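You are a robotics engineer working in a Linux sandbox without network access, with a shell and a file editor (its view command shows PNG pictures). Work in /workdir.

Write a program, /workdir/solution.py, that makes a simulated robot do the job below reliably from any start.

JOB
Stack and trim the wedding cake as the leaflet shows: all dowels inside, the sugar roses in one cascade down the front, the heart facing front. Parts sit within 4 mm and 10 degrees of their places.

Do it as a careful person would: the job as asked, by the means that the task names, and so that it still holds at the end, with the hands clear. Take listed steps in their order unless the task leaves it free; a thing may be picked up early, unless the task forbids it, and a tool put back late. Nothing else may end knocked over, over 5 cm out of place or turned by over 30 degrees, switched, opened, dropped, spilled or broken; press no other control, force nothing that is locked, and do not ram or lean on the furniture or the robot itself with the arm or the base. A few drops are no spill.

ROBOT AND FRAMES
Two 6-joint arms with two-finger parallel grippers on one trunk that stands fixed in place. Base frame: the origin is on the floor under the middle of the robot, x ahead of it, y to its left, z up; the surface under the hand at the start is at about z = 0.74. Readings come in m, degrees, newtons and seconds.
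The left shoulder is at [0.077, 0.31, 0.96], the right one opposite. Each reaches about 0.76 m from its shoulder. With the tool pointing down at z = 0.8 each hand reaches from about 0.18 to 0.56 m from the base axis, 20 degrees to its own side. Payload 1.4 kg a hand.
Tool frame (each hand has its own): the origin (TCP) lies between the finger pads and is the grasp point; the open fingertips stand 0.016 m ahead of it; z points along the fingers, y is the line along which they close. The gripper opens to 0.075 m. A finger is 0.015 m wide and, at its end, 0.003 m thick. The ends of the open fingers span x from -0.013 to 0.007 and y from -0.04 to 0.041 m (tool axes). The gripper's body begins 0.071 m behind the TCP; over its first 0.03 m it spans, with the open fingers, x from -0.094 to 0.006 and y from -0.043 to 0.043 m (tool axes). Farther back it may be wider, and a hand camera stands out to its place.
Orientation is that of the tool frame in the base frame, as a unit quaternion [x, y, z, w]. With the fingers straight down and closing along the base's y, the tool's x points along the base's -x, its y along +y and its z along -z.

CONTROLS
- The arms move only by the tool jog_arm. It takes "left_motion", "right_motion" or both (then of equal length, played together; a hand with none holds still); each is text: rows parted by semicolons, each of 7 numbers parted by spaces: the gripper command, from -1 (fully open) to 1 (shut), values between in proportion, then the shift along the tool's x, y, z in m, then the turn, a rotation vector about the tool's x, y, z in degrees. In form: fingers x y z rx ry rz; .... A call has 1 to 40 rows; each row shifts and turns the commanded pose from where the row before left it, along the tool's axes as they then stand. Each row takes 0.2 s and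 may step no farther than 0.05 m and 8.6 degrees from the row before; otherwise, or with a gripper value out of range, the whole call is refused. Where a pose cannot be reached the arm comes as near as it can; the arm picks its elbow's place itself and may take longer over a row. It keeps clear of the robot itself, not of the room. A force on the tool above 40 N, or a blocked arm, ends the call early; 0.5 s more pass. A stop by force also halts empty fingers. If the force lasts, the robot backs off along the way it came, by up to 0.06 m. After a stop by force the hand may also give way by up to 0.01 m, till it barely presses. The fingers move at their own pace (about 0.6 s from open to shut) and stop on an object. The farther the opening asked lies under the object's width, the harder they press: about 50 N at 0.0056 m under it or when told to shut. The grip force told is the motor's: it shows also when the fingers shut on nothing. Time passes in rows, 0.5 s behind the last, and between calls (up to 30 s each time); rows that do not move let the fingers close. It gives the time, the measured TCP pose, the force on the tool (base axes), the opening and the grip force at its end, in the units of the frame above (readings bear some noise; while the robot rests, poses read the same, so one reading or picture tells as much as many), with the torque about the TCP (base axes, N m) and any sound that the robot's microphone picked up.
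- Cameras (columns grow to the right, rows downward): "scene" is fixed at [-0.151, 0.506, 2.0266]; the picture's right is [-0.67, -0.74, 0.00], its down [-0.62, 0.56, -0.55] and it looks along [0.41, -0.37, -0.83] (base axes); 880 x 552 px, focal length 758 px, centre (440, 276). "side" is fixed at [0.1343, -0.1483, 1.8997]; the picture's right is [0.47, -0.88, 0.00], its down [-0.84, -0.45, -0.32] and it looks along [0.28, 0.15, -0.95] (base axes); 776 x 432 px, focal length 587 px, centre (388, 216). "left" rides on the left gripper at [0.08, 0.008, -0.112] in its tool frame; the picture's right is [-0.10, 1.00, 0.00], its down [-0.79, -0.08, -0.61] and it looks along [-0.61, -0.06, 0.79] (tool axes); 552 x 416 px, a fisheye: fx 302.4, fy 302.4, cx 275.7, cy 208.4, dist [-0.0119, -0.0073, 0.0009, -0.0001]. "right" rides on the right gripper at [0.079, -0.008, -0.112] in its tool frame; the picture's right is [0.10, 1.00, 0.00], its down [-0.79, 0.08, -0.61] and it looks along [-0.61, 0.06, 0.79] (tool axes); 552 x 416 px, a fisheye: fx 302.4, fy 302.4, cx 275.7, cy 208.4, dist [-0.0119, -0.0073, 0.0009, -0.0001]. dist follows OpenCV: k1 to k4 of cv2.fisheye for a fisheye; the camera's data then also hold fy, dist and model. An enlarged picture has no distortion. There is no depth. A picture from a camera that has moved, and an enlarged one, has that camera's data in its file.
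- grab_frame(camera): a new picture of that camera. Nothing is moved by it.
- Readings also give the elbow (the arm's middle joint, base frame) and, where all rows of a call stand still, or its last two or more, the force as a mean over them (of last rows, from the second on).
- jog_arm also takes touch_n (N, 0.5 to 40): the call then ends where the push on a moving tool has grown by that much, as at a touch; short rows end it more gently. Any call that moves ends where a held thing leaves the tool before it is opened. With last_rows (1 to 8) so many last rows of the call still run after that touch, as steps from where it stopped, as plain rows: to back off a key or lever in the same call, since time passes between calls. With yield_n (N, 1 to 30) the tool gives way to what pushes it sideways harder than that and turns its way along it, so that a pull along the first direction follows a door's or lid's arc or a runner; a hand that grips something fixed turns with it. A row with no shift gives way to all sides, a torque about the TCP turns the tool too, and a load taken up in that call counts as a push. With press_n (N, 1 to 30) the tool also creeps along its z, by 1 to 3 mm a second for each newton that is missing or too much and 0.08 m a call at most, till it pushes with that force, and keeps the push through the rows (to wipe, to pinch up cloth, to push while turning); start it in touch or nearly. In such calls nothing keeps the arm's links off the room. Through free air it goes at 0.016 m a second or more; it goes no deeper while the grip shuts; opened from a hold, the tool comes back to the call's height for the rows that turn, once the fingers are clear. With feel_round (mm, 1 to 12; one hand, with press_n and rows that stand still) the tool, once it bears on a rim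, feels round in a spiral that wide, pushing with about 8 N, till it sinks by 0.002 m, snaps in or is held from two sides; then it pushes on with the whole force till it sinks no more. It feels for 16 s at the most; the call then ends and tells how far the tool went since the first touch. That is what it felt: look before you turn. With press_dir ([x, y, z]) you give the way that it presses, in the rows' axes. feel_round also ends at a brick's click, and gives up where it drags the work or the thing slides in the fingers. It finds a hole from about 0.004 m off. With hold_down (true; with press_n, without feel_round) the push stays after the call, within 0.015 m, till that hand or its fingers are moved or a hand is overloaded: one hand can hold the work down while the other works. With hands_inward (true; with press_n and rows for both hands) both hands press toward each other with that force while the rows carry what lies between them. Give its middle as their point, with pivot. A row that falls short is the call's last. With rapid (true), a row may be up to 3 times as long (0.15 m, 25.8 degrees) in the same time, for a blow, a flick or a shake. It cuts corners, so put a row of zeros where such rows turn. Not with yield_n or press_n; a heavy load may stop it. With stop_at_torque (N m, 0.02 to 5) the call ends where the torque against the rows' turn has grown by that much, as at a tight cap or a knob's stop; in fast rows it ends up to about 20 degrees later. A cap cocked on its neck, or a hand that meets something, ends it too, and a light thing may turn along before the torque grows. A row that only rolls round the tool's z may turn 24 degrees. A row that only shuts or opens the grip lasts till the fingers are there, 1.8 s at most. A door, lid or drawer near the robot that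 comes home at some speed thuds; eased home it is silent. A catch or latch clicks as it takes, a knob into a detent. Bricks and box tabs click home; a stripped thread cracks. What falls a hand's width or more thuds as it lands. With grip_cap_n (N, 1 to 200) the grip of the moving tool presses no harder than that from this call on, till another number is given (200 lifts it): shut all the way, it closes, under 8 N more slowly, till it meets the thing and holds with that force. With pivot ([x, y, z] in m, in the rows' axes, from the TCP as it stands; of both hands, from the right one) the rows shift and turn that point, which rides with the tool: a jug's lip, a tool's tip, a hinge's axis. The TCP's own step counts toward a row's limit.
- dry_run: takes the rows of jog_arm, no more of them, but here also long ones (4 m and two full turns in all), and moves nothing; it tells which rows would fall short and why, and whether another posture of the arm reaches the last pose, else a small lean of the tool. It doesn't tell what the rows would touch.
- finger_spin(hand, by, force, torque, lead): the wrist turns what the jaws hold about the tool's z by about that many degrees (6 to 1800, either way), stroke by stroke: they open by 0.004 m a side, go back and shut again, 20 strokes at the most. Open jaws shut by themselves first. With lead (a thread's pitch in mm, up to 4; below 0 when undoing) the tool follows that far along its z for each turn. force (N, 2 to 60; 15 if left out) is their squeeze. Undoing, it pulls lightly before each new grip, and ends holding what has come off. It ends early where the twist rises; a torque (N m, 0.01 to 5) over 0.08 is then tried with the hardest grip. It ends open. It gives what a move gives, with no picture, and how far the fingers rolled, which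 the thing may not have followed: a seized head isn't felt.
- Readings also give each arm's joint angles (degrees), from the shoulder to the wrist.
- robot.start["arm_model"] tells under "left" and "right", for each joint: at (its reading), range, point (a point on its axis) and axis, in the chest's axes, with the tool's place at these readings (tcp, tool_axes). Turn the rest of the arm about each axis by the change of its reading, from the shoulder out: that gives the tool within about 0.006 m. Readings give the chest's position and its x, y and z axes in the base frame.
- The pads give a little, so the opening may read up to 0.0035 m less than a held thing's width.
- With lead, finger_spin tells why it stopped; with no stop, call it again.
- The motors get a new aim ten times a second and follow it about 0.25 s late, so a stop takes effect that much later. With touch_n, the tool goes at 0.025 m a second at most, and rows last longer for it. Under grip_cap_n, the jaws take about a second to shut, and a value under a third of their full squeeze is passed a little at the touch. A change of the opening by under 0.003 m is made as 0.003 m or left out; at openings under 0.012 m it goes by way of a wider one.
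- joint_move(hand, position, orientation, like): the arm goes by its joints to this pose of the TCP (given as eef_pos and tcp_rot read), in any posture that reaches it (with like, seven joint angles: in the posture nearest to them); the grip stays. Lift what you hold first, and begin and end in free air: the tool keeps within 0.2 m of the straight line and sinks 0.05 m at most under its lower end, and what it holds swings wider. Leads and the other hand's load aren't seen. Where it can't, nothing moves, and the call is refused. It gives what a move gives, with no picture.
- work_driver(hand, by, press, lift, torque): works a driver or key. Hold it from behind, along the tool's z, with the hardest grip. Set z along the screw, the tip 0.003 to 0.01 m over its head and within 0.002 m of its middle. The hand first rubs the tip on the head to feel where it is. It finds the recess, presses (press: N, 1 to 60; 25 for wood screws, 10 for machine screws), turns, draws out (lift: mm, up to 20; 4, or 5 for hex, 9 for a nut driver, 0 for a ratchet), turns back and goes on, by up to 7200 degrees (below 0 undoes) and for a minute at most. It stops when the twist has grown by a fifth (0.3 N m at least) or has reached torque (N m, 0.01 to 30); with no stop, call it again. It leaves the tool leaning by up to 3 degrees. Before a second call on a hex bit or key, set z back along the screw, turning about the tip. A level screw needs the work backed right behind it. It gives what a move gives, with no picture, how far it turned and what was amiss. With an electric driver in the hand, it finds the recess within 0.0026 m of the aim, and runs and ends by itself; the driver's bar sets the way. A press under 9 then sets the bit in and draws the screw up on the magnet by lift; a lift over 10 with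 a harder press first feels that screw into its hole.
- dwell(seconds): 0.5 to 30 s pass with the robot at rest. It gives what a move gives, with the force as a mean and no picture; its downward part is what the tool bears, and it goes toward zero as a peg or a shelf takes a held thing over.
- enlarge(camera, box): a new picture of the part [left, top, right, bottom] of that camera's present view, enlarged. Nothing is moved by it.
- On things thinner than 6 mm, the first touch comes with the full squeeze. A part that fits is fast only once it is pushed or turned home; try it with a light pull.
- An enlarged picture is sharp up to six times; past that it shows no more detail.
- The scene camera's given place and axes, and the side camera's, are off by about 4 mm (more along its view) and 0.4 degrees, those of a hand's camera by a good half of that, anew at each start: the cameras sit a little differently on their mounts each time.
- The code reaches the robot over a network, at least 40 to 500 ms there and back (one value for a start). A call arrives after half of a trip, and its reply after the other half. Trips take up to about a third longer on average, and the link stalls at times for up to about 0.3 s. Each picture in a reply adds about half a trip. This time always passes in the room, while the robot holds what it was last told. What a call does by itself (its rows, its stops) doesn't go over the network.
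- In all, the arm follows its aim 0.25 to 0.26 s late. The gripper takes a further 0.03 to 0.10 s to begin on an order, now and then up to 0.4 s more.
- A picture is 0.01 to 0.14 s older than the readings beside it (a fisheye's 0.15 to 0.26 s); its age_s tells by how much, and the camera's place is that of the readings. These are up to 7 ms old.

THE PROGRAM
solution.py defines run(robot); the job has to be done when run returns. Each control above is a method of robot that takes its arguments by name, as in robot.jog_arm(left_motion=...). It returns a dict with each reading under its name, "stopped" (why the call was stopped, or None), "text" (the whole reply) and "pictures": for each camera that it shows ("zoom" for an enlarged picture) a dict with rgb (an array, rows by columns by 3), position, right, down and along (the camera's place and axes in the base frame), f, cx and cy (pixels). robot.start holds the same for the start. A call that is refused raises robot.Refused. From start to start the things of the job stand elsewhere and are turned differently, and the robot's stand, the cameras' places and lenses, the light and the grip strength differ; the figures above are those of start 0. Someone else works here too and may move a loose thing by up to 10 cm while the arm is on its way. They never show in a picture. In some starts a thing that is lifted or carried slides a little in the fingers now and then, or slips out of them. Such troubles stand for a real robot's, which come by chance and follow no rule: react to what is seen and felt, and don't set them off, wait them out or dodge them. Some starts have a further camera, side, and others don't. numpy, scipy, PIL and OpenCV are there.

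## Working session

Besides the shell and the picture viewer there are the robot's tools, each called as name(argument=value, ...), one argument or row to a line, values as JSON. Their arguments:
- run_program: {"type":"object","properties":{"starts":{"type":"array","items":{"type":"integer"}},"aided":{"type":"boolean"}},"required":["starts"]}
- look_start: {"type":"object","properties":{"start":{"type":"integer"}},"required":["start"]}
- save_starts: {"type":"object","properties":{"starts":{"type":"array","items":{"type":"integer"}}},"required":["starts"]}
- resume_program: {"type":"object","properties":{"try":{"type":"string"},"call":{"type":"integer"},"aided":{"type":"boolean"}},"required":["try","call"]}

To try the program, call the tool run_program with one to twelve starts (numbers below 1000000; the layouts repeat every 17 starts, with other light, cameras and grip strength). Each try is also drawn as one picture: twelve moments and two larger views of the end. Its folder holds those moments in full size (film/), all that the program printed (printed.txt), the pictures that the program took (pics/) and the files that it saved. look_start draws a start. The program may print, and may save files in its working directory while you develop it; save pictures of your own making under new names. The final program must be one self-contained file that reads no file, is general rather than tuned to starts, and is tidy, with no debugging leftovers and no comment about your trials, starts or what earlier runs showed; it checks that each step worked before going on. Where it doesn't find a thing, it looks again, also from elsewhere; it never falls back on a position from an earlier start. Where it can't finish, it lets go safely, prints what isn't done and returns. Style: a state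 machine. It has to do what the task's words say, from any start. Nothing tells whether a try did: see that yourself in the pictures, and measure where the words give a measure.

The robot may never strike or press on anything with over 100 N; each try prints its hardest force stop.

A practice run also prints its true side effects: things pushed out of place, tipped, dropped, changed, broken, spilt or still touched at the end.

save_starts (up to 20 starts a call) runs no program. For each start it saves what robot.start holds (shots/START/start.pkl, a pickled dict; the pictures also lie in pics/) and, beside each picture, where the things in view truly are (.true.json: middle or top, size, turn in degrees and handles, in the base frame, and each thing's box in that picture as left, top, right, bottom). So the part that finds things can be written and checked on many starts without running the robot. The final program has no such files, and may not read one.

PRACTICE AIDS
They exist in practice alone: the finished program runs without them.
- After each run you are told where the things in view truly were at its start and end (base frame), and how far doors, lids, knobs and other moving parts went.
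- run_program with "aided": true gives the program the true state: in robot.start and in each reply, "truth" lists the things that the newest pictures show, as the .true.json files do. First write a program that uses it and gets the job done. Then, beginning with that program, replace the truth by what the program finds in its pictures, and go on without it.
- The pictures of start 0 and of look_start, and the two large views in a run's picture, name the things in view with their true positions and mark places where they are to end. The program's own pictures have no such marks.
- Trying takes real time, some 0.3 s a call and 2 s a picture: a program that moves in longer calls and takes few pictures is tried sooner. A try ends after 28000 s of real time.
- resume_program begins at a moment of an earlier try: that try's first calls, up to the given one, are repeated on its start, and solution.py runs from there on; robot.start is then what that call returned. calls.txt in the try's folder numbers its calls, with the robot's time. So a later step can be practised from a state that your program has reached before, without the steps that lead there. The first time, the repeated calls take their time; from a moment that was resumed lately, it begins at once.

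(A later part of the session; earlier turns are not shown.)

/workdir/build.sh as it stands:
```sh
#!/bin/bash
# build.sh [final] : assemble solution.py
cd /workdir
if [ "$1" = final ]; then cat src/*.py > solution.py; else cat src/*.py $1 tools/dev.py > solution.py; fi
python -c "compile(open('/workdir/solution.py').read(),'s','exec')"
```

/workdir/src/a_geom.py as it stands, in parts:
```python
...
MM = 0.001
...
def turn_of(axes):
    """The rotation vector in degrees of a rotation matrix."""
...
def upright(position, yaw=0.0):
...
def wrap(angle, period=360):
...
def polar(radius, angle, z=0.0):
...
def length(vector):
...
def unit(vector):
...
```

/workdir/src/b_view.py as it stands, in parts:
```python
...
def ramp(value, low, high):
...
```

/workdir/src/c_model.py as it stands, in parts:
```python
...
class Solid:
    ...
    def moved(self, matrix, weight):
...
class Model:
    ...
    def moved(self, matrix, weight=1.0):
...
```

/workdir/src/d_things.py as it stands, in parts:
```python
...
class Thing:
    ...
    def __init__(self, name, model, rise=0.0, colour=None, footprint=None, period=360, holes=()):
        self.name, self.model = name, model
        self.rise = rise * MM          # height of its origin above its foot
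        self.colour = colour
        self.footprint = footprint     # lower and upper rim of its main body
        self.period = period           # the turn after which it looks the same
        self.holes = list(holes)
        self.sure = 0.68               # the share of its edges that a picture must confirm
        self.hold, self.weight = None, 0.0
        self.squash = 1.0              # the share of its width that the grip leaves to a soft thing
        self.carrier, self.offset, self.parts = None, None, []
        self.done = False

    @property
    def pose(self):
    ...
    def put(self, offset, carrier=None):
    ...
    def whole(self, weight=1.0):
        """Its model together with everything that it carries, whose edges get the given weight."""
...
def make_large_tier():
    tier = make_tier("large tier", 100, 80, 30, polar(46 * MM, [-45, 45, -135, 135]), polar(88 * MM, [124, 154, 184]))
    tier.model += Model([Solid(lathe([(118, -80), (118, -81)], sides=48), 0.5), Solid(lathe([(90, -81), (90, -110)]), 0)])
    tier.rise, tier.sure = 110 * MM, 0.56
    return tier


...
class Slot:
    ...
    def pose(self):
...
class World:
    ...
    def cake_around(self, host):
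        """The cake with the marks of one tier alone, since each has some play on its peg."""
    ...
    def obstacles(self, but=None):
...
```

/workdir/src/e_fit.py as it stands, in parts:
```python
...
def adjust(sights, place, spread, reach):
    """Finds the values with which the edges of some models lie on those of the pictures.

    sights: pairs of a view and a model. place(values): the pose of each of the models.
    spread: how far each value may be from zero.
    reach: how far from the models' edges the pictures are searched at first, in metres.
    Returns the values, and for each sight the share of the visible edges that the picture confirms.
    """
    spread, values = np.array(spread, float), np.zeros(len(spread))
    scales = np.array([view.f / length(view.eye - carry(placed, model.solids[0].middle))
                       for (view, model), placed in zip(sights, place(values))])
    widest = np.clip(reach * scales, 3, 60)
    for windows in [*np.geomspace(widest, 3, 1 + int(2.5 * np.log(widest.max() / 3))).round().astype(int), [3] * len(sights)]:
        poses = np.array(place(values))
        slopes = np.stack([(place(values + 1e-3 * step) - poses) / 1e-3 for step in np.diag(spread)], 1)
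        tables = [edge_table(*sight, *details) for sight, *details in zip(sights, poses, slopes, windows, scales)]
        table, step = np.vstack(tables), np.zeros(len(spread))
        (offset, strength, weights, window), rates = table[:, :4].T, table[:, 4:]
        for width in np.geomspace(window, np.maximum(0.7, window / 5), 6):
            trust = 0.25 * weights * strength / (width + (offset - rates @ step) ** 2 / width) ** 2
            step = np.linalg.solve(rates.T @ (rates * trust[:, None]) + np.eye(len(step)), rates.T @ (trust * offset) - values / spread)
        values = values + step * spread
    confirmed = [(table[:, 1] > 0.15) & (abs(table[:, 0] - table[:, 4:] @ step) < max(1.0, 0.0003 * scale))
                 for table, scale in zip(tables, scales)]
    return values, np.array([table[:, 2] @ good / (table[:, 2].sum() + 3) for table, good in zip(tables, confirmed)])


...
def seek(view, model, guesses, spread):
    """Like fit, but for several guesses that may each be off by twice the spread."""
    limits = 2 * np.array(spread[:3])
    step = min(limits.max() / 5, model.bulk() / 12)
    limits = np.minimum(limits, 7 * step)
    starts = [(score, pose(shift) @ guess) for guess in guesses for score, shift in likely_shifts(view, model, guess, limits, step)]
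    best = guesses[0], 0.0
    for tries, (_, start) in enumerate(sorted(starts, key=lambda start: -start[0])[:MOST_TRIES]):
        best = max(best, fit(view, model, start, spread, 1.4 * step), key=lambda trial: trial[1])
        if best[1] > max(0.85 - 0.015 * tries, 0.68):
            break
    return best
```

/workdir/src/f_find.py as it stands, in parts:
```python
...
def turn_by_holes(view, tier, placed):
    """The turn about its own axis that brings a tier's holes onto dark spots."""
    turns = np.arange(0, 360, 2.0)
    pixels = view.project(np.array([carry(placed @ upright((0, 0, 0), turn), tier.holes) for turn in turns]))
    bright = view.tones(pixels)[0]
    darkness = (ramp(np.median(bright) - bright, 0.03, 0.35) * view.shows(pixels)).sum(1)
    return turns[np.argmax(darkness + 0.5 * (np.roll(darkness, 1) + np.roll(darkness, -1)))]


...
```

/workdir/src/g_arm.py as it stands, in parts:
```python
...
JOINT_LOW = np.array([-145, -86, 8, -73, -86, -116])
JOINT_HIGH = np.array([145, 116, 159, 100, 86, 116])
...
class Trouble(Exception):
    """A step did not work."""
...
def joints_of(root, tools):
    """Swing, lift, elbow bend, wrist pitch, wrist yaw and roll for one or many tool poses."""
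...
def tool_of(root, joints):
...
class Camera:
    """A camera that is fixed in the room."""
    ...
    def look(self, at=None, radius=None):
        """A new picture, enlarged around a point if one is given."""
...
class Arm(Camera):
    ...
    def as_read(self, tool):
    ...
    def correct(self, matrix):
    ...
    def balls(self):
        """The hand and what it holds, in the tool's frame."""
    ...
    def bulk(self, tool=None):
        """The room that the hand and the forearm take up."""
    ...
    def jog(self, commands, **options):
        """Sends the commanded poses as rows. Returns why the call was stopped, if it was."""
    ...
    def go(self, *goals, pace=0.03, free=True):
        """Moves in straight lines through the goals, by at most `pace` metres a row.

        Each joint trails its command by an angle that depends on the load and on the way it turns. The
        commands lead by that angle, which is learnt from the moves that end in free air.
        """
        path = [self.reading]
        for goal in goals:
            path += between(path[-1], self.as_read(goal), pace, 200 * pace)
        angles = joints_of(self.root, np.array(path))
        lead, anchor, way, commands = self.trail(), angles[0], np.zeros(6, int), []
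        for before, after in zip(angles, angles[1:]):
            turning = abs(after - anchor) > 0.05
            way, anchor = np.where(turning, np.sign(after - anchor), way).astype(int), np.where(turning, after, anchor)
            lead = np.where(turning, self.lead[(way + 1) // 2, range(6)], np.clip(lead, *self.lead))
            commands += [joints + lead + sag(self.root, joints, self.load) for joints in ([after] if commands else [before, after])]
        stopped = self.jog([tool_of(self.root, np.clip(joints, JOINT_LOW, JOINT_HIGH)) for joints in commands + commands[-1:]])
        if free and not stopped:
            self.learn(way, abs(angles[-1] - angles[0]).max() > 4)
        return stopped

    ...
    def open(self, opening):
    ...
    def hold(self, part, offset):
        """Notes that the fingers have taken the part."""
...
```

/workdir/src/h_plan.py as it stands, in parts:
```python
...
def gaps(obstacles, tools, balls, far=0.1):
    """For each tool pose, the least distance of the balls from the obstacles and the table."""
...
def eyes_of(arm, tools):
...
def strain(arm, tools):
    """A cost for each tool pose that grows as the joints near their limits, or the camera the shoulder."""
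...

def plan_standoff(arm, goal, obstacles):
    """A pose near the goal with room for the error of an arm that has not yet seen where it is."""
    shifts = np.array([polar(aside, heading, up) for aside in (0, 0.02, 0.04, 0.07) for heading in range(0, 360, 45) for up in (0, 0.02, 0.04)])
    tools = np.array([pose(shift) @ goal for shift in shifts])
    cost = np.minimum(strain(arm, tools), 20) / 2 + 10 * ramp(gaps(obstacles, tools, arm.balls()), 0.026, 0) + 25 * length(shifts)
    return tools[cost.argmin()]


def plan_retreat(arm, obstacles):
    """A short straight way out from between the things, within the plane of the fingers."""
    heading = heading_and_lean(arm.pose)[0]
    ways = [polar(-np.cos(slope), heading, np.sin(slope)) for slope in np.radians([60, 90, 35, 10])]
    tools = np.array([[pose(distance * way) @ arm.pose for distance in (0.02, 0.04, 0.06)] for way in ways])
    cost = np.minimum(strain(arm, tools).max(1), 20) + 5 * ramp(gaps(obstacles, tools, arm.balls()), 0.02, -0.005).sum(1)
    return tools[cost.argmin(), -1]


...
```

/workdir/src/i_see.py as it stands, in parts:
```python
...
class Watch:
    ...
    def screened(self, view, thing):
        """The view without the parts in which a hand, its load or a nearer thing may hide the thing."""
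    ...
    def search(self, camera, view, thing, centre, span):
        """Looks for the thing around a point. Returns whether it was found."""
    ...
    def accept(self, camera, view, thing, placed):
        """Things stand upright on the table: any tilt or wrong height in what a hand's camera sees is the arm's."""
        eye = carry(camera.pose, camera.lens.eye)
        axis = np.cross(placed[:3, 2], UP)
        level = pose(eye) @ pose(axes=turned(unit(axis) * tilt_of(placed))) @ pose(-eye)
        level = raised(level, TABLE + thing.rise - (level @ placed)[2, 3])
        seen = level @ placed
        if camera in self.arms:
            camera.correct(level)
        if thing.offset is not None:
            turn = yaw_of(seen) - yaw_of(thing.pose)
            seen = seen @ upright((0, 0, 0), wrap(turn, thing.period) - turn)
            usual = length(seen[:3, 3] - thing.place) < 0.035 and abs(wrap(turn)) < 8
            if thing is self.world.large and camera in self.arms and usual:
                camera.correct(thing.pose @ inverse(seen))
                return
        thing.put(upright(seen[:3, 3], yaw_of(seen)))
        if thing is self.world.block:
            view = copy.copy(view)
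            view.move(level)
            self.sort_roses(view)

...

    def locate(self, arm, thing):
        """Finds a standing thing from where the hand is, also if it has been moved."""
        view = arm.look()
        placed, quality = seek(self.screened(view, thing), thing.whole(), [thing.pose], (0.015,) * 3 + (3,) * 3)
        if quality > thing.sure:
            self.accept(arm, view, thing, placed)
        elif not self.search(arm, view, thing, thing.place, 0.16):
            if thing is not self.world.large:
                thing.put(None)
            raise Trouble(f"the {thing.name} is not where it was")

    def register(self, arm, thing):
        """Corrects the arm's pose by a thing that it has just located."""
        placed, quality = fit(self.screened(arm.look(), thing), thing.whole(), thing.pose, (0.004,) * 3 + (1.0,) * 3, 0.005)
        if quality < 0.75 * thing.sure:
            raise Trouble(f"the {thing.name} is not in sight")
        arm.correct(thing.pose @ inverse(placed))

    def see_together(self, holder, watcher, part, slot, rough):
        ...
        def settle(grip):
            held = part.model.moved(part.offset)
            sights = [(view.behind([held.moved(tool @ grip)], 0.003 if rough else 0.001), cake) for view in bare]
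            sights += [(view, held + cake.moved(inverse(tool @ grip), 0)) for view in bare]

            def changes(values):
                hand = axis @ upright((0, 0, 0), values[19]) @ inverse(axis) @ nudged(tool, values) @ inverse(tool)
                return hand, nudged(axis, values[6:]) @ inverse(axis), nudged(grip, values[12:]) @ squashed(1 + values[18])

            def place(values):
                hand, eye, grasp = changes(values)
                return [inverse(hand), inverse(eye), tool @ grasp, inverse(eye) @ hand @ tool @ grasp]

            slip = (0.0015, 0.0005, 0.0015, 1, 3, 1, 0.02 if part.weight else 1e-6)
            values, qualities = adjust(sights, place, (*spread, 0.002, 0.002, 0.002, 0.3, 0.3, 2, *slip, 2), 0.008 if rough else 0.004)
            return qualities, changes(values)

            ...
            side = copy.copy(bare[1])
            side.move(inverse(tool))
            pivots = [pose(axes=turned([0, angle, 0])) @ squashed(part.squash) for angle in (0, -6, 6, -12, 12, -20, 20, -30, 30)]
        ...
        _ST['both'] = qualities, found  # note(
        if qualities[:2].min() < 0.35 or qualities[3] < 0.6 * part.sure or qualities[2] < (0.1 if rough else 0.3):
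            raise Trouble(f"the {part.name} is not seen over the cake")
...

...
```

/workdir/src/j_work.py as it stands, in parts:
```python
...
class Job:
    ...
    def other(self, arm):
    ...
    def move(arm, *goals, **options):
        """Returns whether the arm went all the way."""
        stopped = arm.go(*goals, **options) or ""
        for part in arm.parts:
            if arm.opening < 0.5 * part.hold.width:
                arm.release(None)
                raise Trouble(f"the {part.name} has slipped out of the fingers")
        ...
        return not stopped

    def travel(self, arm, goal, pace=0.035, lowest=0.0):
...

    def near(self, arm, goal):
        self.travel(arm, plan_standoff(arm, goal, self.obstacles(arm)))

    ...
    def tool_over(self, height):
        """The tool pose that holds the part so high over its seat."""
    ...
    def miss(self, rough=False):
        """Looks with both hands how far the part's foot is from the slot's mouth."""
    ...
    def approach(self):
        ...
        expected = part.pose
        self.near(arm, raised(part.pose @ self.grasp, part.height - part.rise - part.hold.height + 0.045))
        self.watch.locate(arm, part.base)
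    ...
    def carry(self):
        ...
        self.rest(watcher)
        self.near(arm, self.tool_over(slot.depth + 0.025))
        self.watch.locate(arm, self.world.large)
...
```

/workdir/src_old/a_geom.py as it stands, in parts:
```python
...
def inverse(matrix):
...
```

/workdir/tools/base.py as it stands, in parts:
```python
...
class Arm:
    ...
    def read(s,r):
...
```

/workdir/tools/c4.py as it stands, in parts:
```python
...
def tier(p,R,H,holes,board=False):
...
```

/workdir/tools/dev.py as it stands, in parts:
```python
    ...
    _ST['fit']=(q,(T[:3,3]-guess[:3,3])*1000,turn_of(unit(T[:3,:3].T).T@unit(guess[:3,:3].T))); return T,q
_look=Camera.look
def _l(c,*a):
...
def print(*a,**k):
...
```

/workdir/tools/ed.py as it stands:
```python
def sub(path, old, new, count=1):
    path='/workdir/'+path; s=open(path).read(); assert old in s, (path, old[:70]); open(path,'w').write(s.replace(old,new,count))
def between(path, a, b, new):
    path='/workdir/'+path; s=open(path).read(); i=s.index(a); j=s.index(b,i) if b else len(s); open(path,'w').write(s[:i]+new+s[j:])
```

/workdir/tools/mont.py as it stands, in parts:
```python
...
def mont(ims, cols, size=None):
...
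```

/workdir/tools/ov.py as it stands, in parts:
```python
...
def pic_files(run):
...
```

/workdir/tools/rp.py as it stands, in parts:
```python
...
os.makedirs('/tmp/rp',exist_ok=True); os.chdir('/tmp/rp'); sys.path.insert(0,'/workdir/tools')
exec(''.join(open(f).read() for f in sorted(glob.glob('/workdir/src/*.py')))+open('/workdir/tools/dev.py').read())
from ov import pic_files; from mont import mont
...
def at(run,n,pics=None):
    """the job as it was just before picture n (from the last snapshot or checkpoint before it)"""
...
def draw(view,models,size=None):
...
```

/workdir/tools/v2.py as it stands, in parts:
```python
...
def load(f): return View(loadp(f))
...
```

View /workdir/my/m1.png

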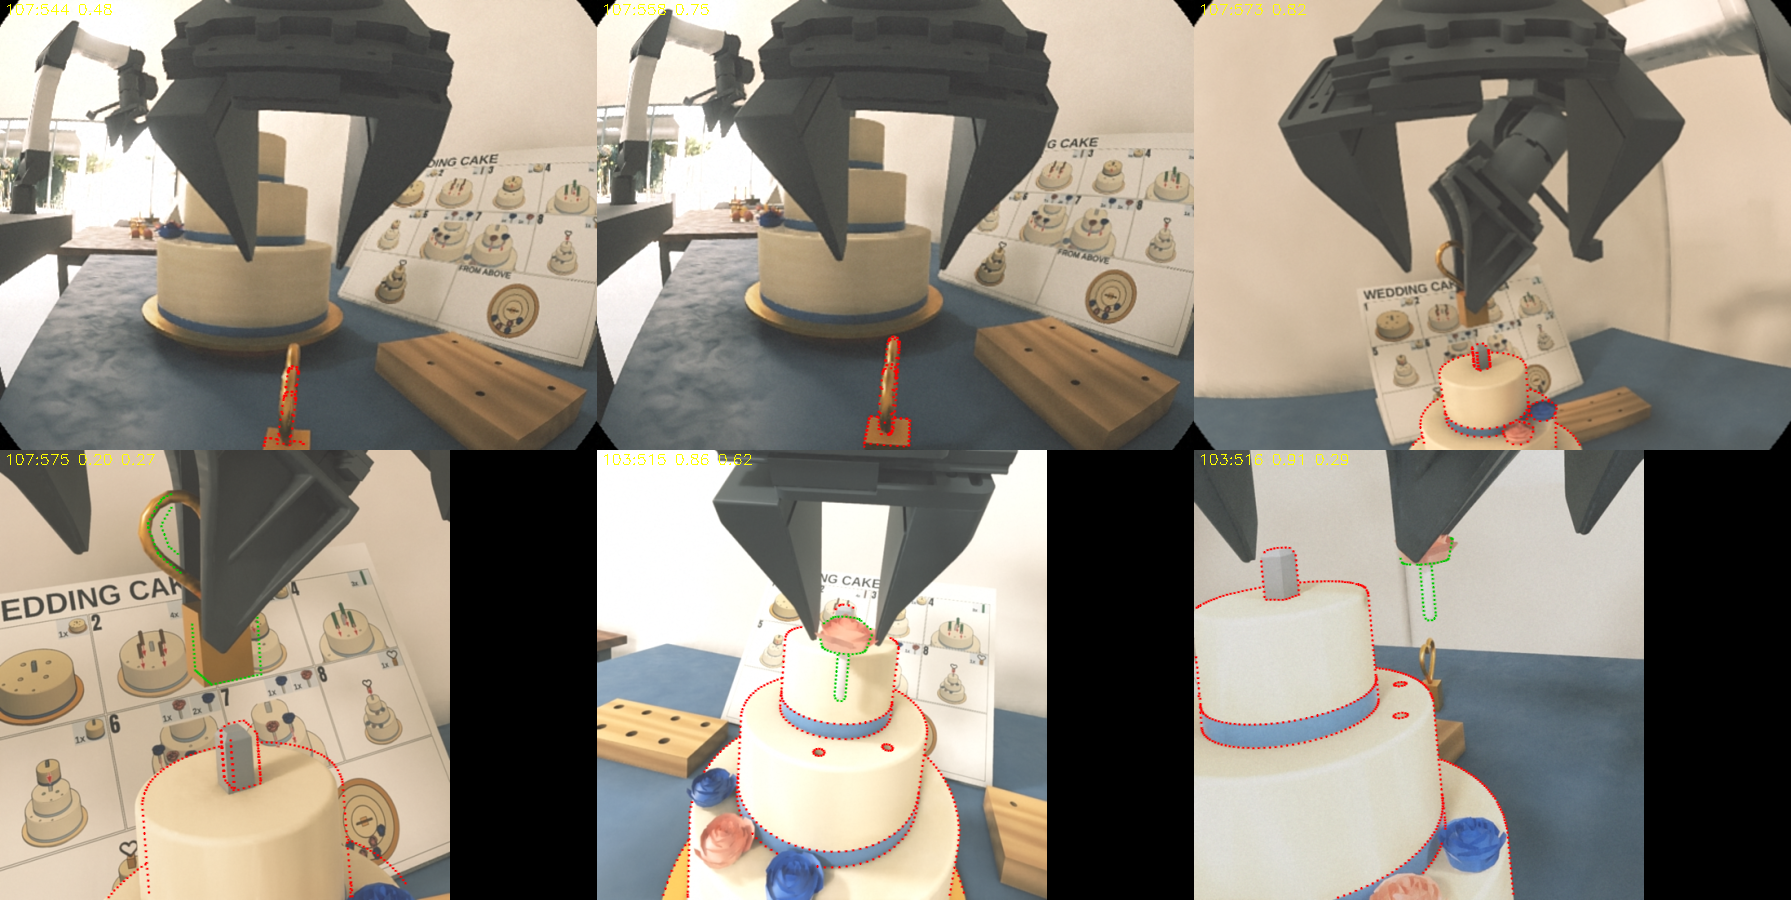

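```bash
cd /workdir; python - <<'E'
import sys; sys.path.insert(0,'tools')
from ed import *
sub('src/e_fit.py','''    step = min(limits.max() / 5, model.bulk() / 12)
    limits = np.minimum(limits, 7 * step)''','''    step = min(max(limits.max() / 8, 0.004), model.bulk() / 12)
    limits = np.minimum(limits, 8 * step)''')
sub('src/e_fit.py','''    reach: how far from the models' edges the pictures are searched at first, in metres.''','''    reach: how far from the models' edges the pictures are searched at first, in metres (for all, or for each).''')
sub('src/f_find.py','''    turns = np.arange(0, 360, 2.0)
''','''    turns = np.arange(-40, 41, 2.0) if tier.fixed else np.arange(0, 360, 2.0)
''')
sub('src/d_things.py','''        self.done = False
''','''        self.fixed = False             # it stands fast, with its front toward the robot
        self.done = False
''')
sub('src/d_things.py','tier.rise, tier.sure = 110 * MM, 0.56','tier.rise, tier.sure, tier.fixed = 110 * MM, 0.56, True')
between('src/i_see.py','''            seen = seen @ upright((0, 0, 0), wrap(turn, thing.period) - turn)''','''        thing.put(upright(seen''','''            seen = seen @ upright((0, 0, 0), wrap(turn, thing.period) - turn)
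''')
between('src/i_see.py','''    def locate(self''','''    def register(''','''    def locate(self, arm, thing):
        """Finds a standing thing from where the hand is, also if it has been moved."""
        view = arm.look()
        shift = 0.008 + 0.045 * length(thing.place - view.eye)
        placed, quality = seek(self.screened(view, thing), thing.whole(), [thing.pose], (shift,) * 3 + (3,) * 3)
        if thing.fixed:
            if quality < thing.sure:
                raise Trouble(f"the {thing.name} is not in sight")
            arm.correct(thing.pose @ inverse(placed))
        elif quality > thing.sure:
            self.accept(arm, view, thing, placed)
        elif not self.search(arm, view, thing, thing.place, 0.16):
            thing.put(None)
            raise Trouble(f"the {thing.name} is not where it was")

''')
sub('src/i_see.py','''            values, qualities = adjust(sights, place, (*spread, 0.002, 0.002, 0.002, 0.3, 0.3, 2, *slip, 2), 0.008 if rough else 0.004)
''','''            reach = np.array([0.008, 0.003, 0.005, 0.008] if rough else [0.004, 0.003, 0.004, 0.004])
            values, qualities = adjust(sights, place, (*spread, 0.002, 0.002, 0.002, 0.3, 0.3, 2, *slip, 2), reach)
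''')
sub('src/i_see.py','''        if qualities[:2].min() < 0.35 or qualities[3] < 0.6 * part.sure or qualities[2] < (0.1 if rough else 0.3):''',
'''        if np.any(qualities < ([0.35, 0.35, 0.1, 0.1] if rough else [0.35, 0.35, 0.3, 0.6 * part.sure])):''')
between('src/h_plan.py','def plan_standoff(','def plan_retreat(','''def plan_standoff(arm, goal, obstacles, target):
    """A pose near the goal with the target in view, and with room for the error of an arm that has not yet seen where it is."""
    shifts = np.array([polar(aside, heading, up) for aside in (0, 0.02, 0.04, 0.07) for heading in range(0, 360, 45) for up in (0, 0.02, 0.04)])
    tools = np.array([pose(shift) @ goal for shift in shifts])
    off_centre = np.degrees(np.arccos(unit(target - eyes_of(arm, tools)) @ goal[:3, :3] @ arm.lens.axes[2]))
    cost = np.minimum(strain(arm, tools), 20) / 2 + 10 * ramp(gaps(obstacles, tools, arm.balls()), 0.026, 0) + 25 * length(shifts)
    return tools[np.argmin(cost + 6 * ramp(off_centre, 24, 44))]


''')
sub('src/j_work.py','''    def near(self, arm, goal):
        self.travel(arm, plan_standoff(arm, goal, self.obstacles(arm)))''','''    def near(self, arm, goal, target):
        self.travel(arm, plan_standoff(arm, goal, self.obstacles(arm), target))''')
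sub('src/j_work.py','part.height - part.rise - part.hold.height + 0.045))','part.height - part.rise - part.hold.height + 0.045), part.foot)')
sub('src/j_work.py','self.near(arm, self.tool_over(slot.depth + 0.025))','self.near(arm, self.tool_over(slot.depth + 0.025), slot.mouth)')
sub('src/j_work.py','''        """Returns whether the arm went all the way."""
''','''        """Returns whether the arm went all the way."""
        joints = joints_of(arm.root, arm.as_read(goals[-1]))
        if np.any((joints < JOINT_LOW - 4) | (joints > JOINT_HIGH + 4)):
            raise Trouble(f"the {arm.name} arm cannot reach so far")
''')
sub('tools/dev.py','''_look=Camera.look''','''_seek=seek
def seek(view,model,guesses,spread):
    T,q=_seek(view,model,guesses,spread); guess=guesses[0]
    _ST['fit']=(q,(T[:3,3]-guess[:3,3])*1000,turn_of(unit(T[:3,:3].T).T@unit(guess[:3,:3].T))); return T,q
_look=Camera.look''')
E
sed -n '/def accept/,/def survey/p' src/i_see.py
cat > /tmp/t1.py <<'E'
exec(open('/workdir/tools/rp.py').read())
import time
for run,n,ai in [('034_start103',187,1),('034_start103',201,1),('036_start108',380,0),('036_start107',573,0)]:
    job=at(run,n); arm=job.arms[ai]; W=job.world; W.large.fixed=True; t0=time.time()
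    try: job.watch.locate(arm,W.large); print(n,'q %.2f'%_ST['fit'][0],arm.shift*1000,turn_of(arm.twist),'%.1fs'%(time.time()-t0))
    except Trouble as e: print(n,e)
for run,n in [('036_start107',574),('036_start103',515)]:
    job=at(run,n); m=job.miss(True); print(n,m*1000,_ST['both'][0]*100)
E
python /tmp/t1.py
```

```text
    def accept(self, camera, view, thing, placed):
        """Things stand upright on the table: any tilt or wrong height in what a hand's camera sees is the arm's."""
        eye = carry(camera.pose, camera.lens.eye)
        axis = np.cross(placed[:3, 2], UP)
        level = pose(eye) @ pose(axes=turned(unit(axis) * tilt_of(placed))) @ pose(-eye)
        level = raised(level, TABLE + thing.rise - (level @ placed)[2, 3])
        seen = level @ placed
        if camera in self.arms:
            camera.correct(level)
        if thing.offset is not None:
            turn = yaw_of(seen) - yaw_of(thing.pose)
            seen = seen @ upright((0, 0, 0), wrap(turn, thing.period) - turn)
        thing.put(upright(seen[:3, 3], yaw_of(seen)))
        if thing is self.world.block:
            view = copy.copy(view)
            view.move(level)
            self.sort_roses(view)

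    def survey(self, things, cameras):
187 q 0.82 [ 0.2 -4.7 -2.6] [-0.8  0.6  3. ] 0.6s
201 q 0.82 [ 0.5 -6.4 -2.7] [-0.3  0.5  3.3] 0.2s
380 q 0.66 [  8.  -12.1   3. ] [ 1.3  0.6 -0.3] 0.9s
573 q 0.83 [-5.6 -1.7 -7.9] [-3.4  0.1 -0.3] 0.2sTraceback (most recent call last):
  File "/tmp/t1.py", line 8, in <module>
    job=at(run,n); m=job.miss(True); print(n,m*1000,_ST['both'][0]*100)
                     ~~~~~~~~^^^^^^
  File "<string>", line 1355, in miss
  File "<string>", line 1651, in g
  File "<string>", line 1609, in g
  File "<string>", line 1214, in see_together
Trouble: the heart is not seen over the cake
```

```bash
cd /workdir; cat > /tmp/t1.py <<'E'
exec(open('/workdir/tools/rp.py').read())
import time
ims=[]
for run,n,ai in [('036_start108',380,0),('036_start107',573,0)]:
    job=at(run,n); arm=job.arms[ai]; W=job.world; W.large.fixed=True; t0=time.time()
    job.watch.locate(arm,W.large); _ST['robot'].ns=[n]; v=arm.look(); im=draw(job.watch.screened(v,W.large),[W.large.placed()],1656); ims.append(im[500:1248,430:1180])
for run,n in [('036_start107',574),('036_start103',515)]:
    job=at(run,n); W=job.world; h=job.arm; w=job.other(h)
    v=[a.look(job.slot.mouth,.05) for a in (h,w)]; ims.append(draw(v[1],[W.cake_around(job.slot.host),job.part.placed()],750)); _ST['robot'].ns=[n,n+1]
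    try: m=job.miss(True); print(n,m*1000)
    except Trouble as e: print(e)
    print(_ST['both'][0]*100)
cv2.imwrite('/workdir/my/m1.png',mont(ims[:3],3))
E
python /tmp/t1.py
```

```text
the heart is not seen over the cake
[88.6 18.6 61.8 82.5]
515 [-13.7 -12.4  42. ]
[85.5 90.7 62.8 28.3]
```

View /workdir/my/m1.png

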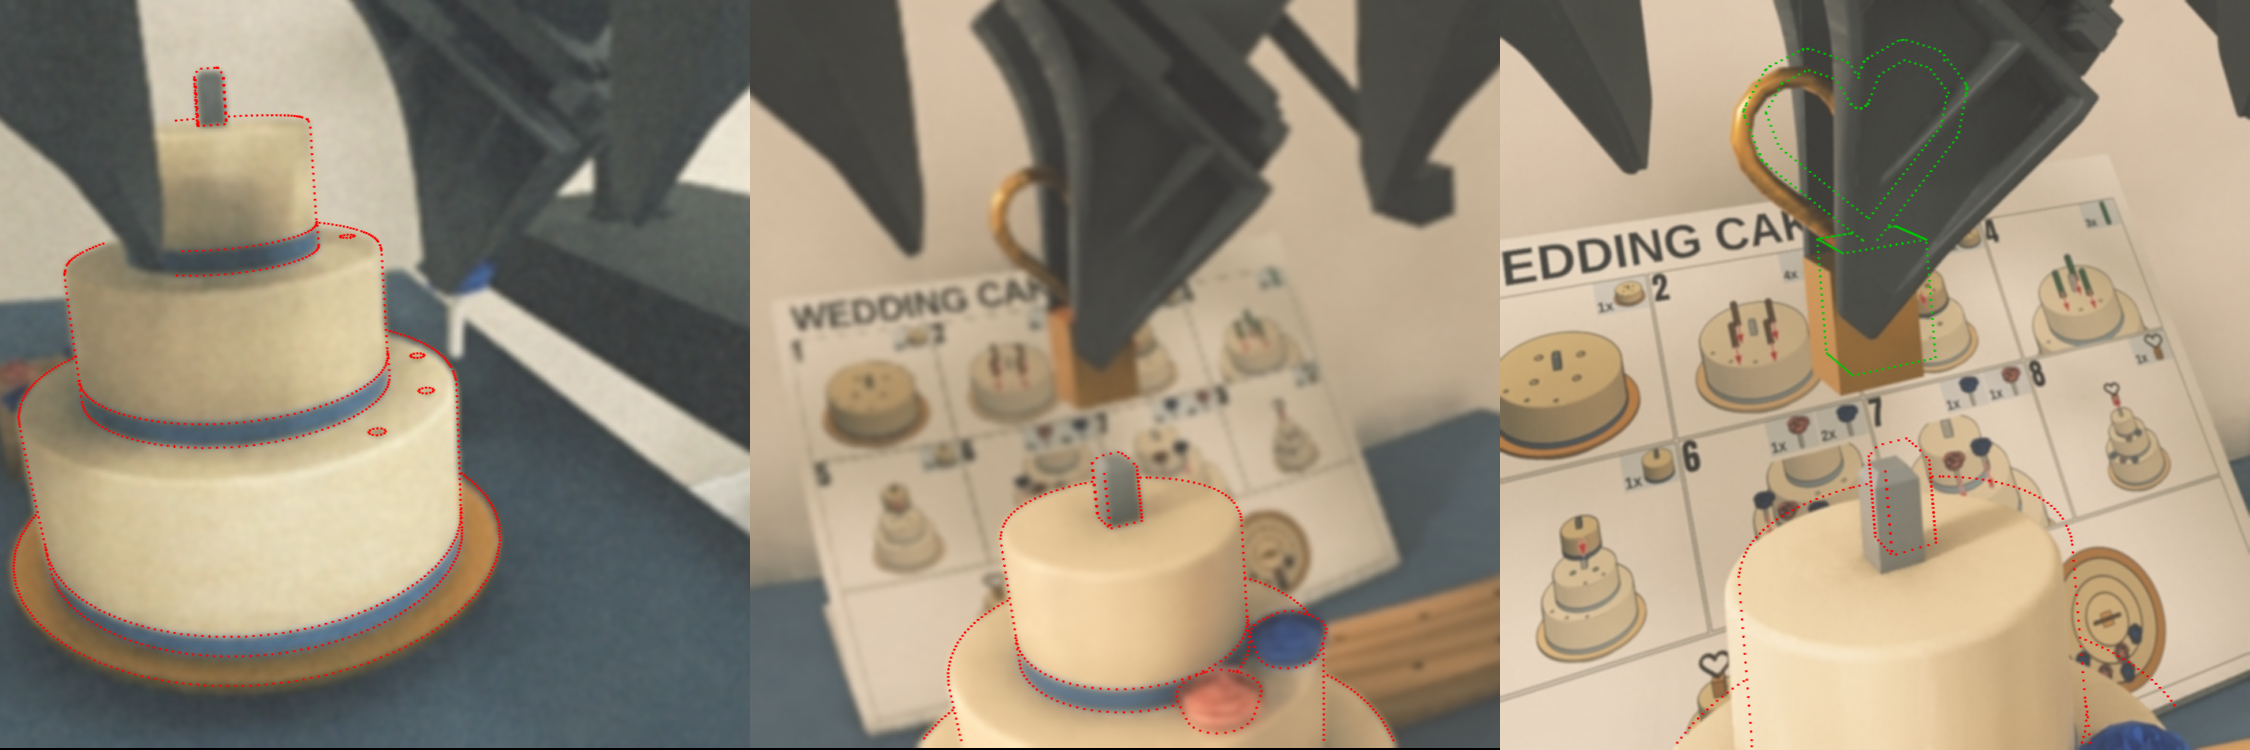

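```bash
cd /workdir; python - <<'E'
import sys,json,glob,re,numpy as np
sys.path.insert(0,'tools'); from ov import pic_files
np.set_printoptions(precision=2,suppress=True)
P=pic_files('runs/036_start107')
for n in (573,575,582,584):
    if n in P:
        d=json.load(open(P[n][:-4]+'.json')); print(n,P[n][-12:],np.array(d['position'])*1000,d.get('age_s'))
E
grep "^572 \|^576 " runs/036_start107/texts.txt | cut -c1-700; sed -n 570,577p runs/036_start107/calls.txt | cut -c1-200
python - <<'E'
import sys,json,glob,re,numpy as np
sys.path.insert(0,'/workdir/tools'); from ov import pic_files
# drift of the watcher camera between the locate picture and the following zoom
import collections
D=[]
for run in sorted(glob.glob('/workdir/runs/036*')):
    P=pic_files(run)
    for l in open(run+'/log.txt'):
        m=re.match(r'\[ *(\d+) +\d+\] locate (\w+) large',l)
        if m:
            n=int(m.group(1))
            if n+1 in P and n+2 in P:
                a,b=(json.load(open(P[k][:-4]+'.json')) for k in (n,n+2)); D.append(np.linalg.norm(np.subtract(a['position'],b['position']))*1000)
print(np.sort(D).round(1))
E
```

```text
573 622_left.png [ 176.2   10.3 1110.5] 0.221
575 625_zoom.png [ 176.2   10.2 1110.4] 0.231
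584 634_zoom.png [ 455.5 -231.2 1071.9] 0.213
572 jog_arm None time: 639.2 // left_eef_pos: [0.2988, -0.0522, 1.1074] // left_tcp_rot: [0.177, 0.877, -0.104, 0.435] // left_force: [0.7, -3.6, 2.3] // left_torque: [0.08, 0.03, 0.04] // left_grip_width: 0.075 // left_finger_force: 0.0 // left_joint angles: [65.0, 4.8, 0.0, 82.6, 46.9, 121.0, 28.8] // left_elbow: [0.078, 0.262, 1.223] // right_eef_pos: [0.4496, -0.0926, 1.0505] // right_tcp_rot: [0.653, -0.646, -0.251, -0.305] // right_force: [0.3, 0.7, 1.0] // right_torque: [0.02, 0.02, 0.03] // right_grip_width: 0.0218 // right_finger_force: 11.7 // right_joint angles: [17.4, 22.9, 0.0, 66.6, 68.4, 47.9, -64.7] // right_elbow: [0.1769, -0.263, 1.2031] // left joints allow a turn about th
576 jog_arm None time: 641.1 // left_eef_pos: [0.2988, -0.0525, 1.1073] // left_tcp_rot: [0.177, 0.877, -0.105, 0.435] // left_force: [0.7, -0.1, 0.3] // left_torque: [0.05, 0.05, -0.03] // left_grip_width: 0.075 // left_finger_force: 0.0 // left_joint angles: [65.0, 4.9, 0.0, 82.6, 46.9, 121.0, 28.9] // left_elbow: [0.078, 0.262, 1.223] // right_eef_pos: [0.4488, -0.0924, 1.0549] // right_tcp_rot: [0.653, -0.646, -0.252, -0.304] // right_force: [-5.3, -0.8, -3.8] // right_torque: [0.05, -0.08, 0.01] // right_grip_width: 0.0218 // right_finger_force: 12.0 // right_joint angles: [17.4, 23.1, 0.0, 65.3, 69.7, 47.9, -64.7] // right_elbow: [0.178, -0.2629, 1.2029] // right joints allow a turn ab
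570 635.0 s jog_arm
571 635.2 s dry_run
572 639.2 s jog_arm
573 639.3 s grab_frame
574 639.5 s enlarge
575 639.6 s enlarge
576 641.1 s jog_arm
577 645.2 s jog_arm
[0.  0.  0.  0.  0.  0.  0.  0.  0.  0.  0.  0.  0.  0.  0.  0.  0.  0.
 0.  0.  0.  0.  0.  0.  0.  0.  0.  0.  0.  0.  0.  0.  0.  0.  0.  0.
 0.  0.  0.  0.  0.  0.  0.  0.  0.1 0.1 0.1 0.1 0.1 0.1 0.1 0.1 0.1 0.1
 0.1 0.1 0.1 0.1 0.1 0.1 0.1 0.1 0.1 0.1 0.1 0.1 0.1 0.1 0.1 0.1 0.1 0.1
 0.1 0.1 0.1 0.1 0.1 0.1 0.1 0.1 0.1 0.1 0.1 0.2 0.2 0.2 0.3 0.3 0.4 0.4
 0.4 1.  1. ]
```

```bash
cd /workdir; python - <<'E'
import sys; sys.path.insert(0,'tools')
from ed import *
sub('src/g_arm.py','''        stopped = self.jog([tool_of(self.root, np.clip(joints, JOINT_LOW, JOINT_HIGH)) for joints in commands + commands[-1:]])
''','''        commands += commands[-1:] * (4 if pace > 0.012 else 2)    # so that even the next picture shows the arm at rest
        stopped = self.jog([tool_of(self.root, np.clip(joints, JOINT_LOW, JOINT_HIGH)) for joints in commands])
''')
E
./build.sh
```

```text
(no output)
```

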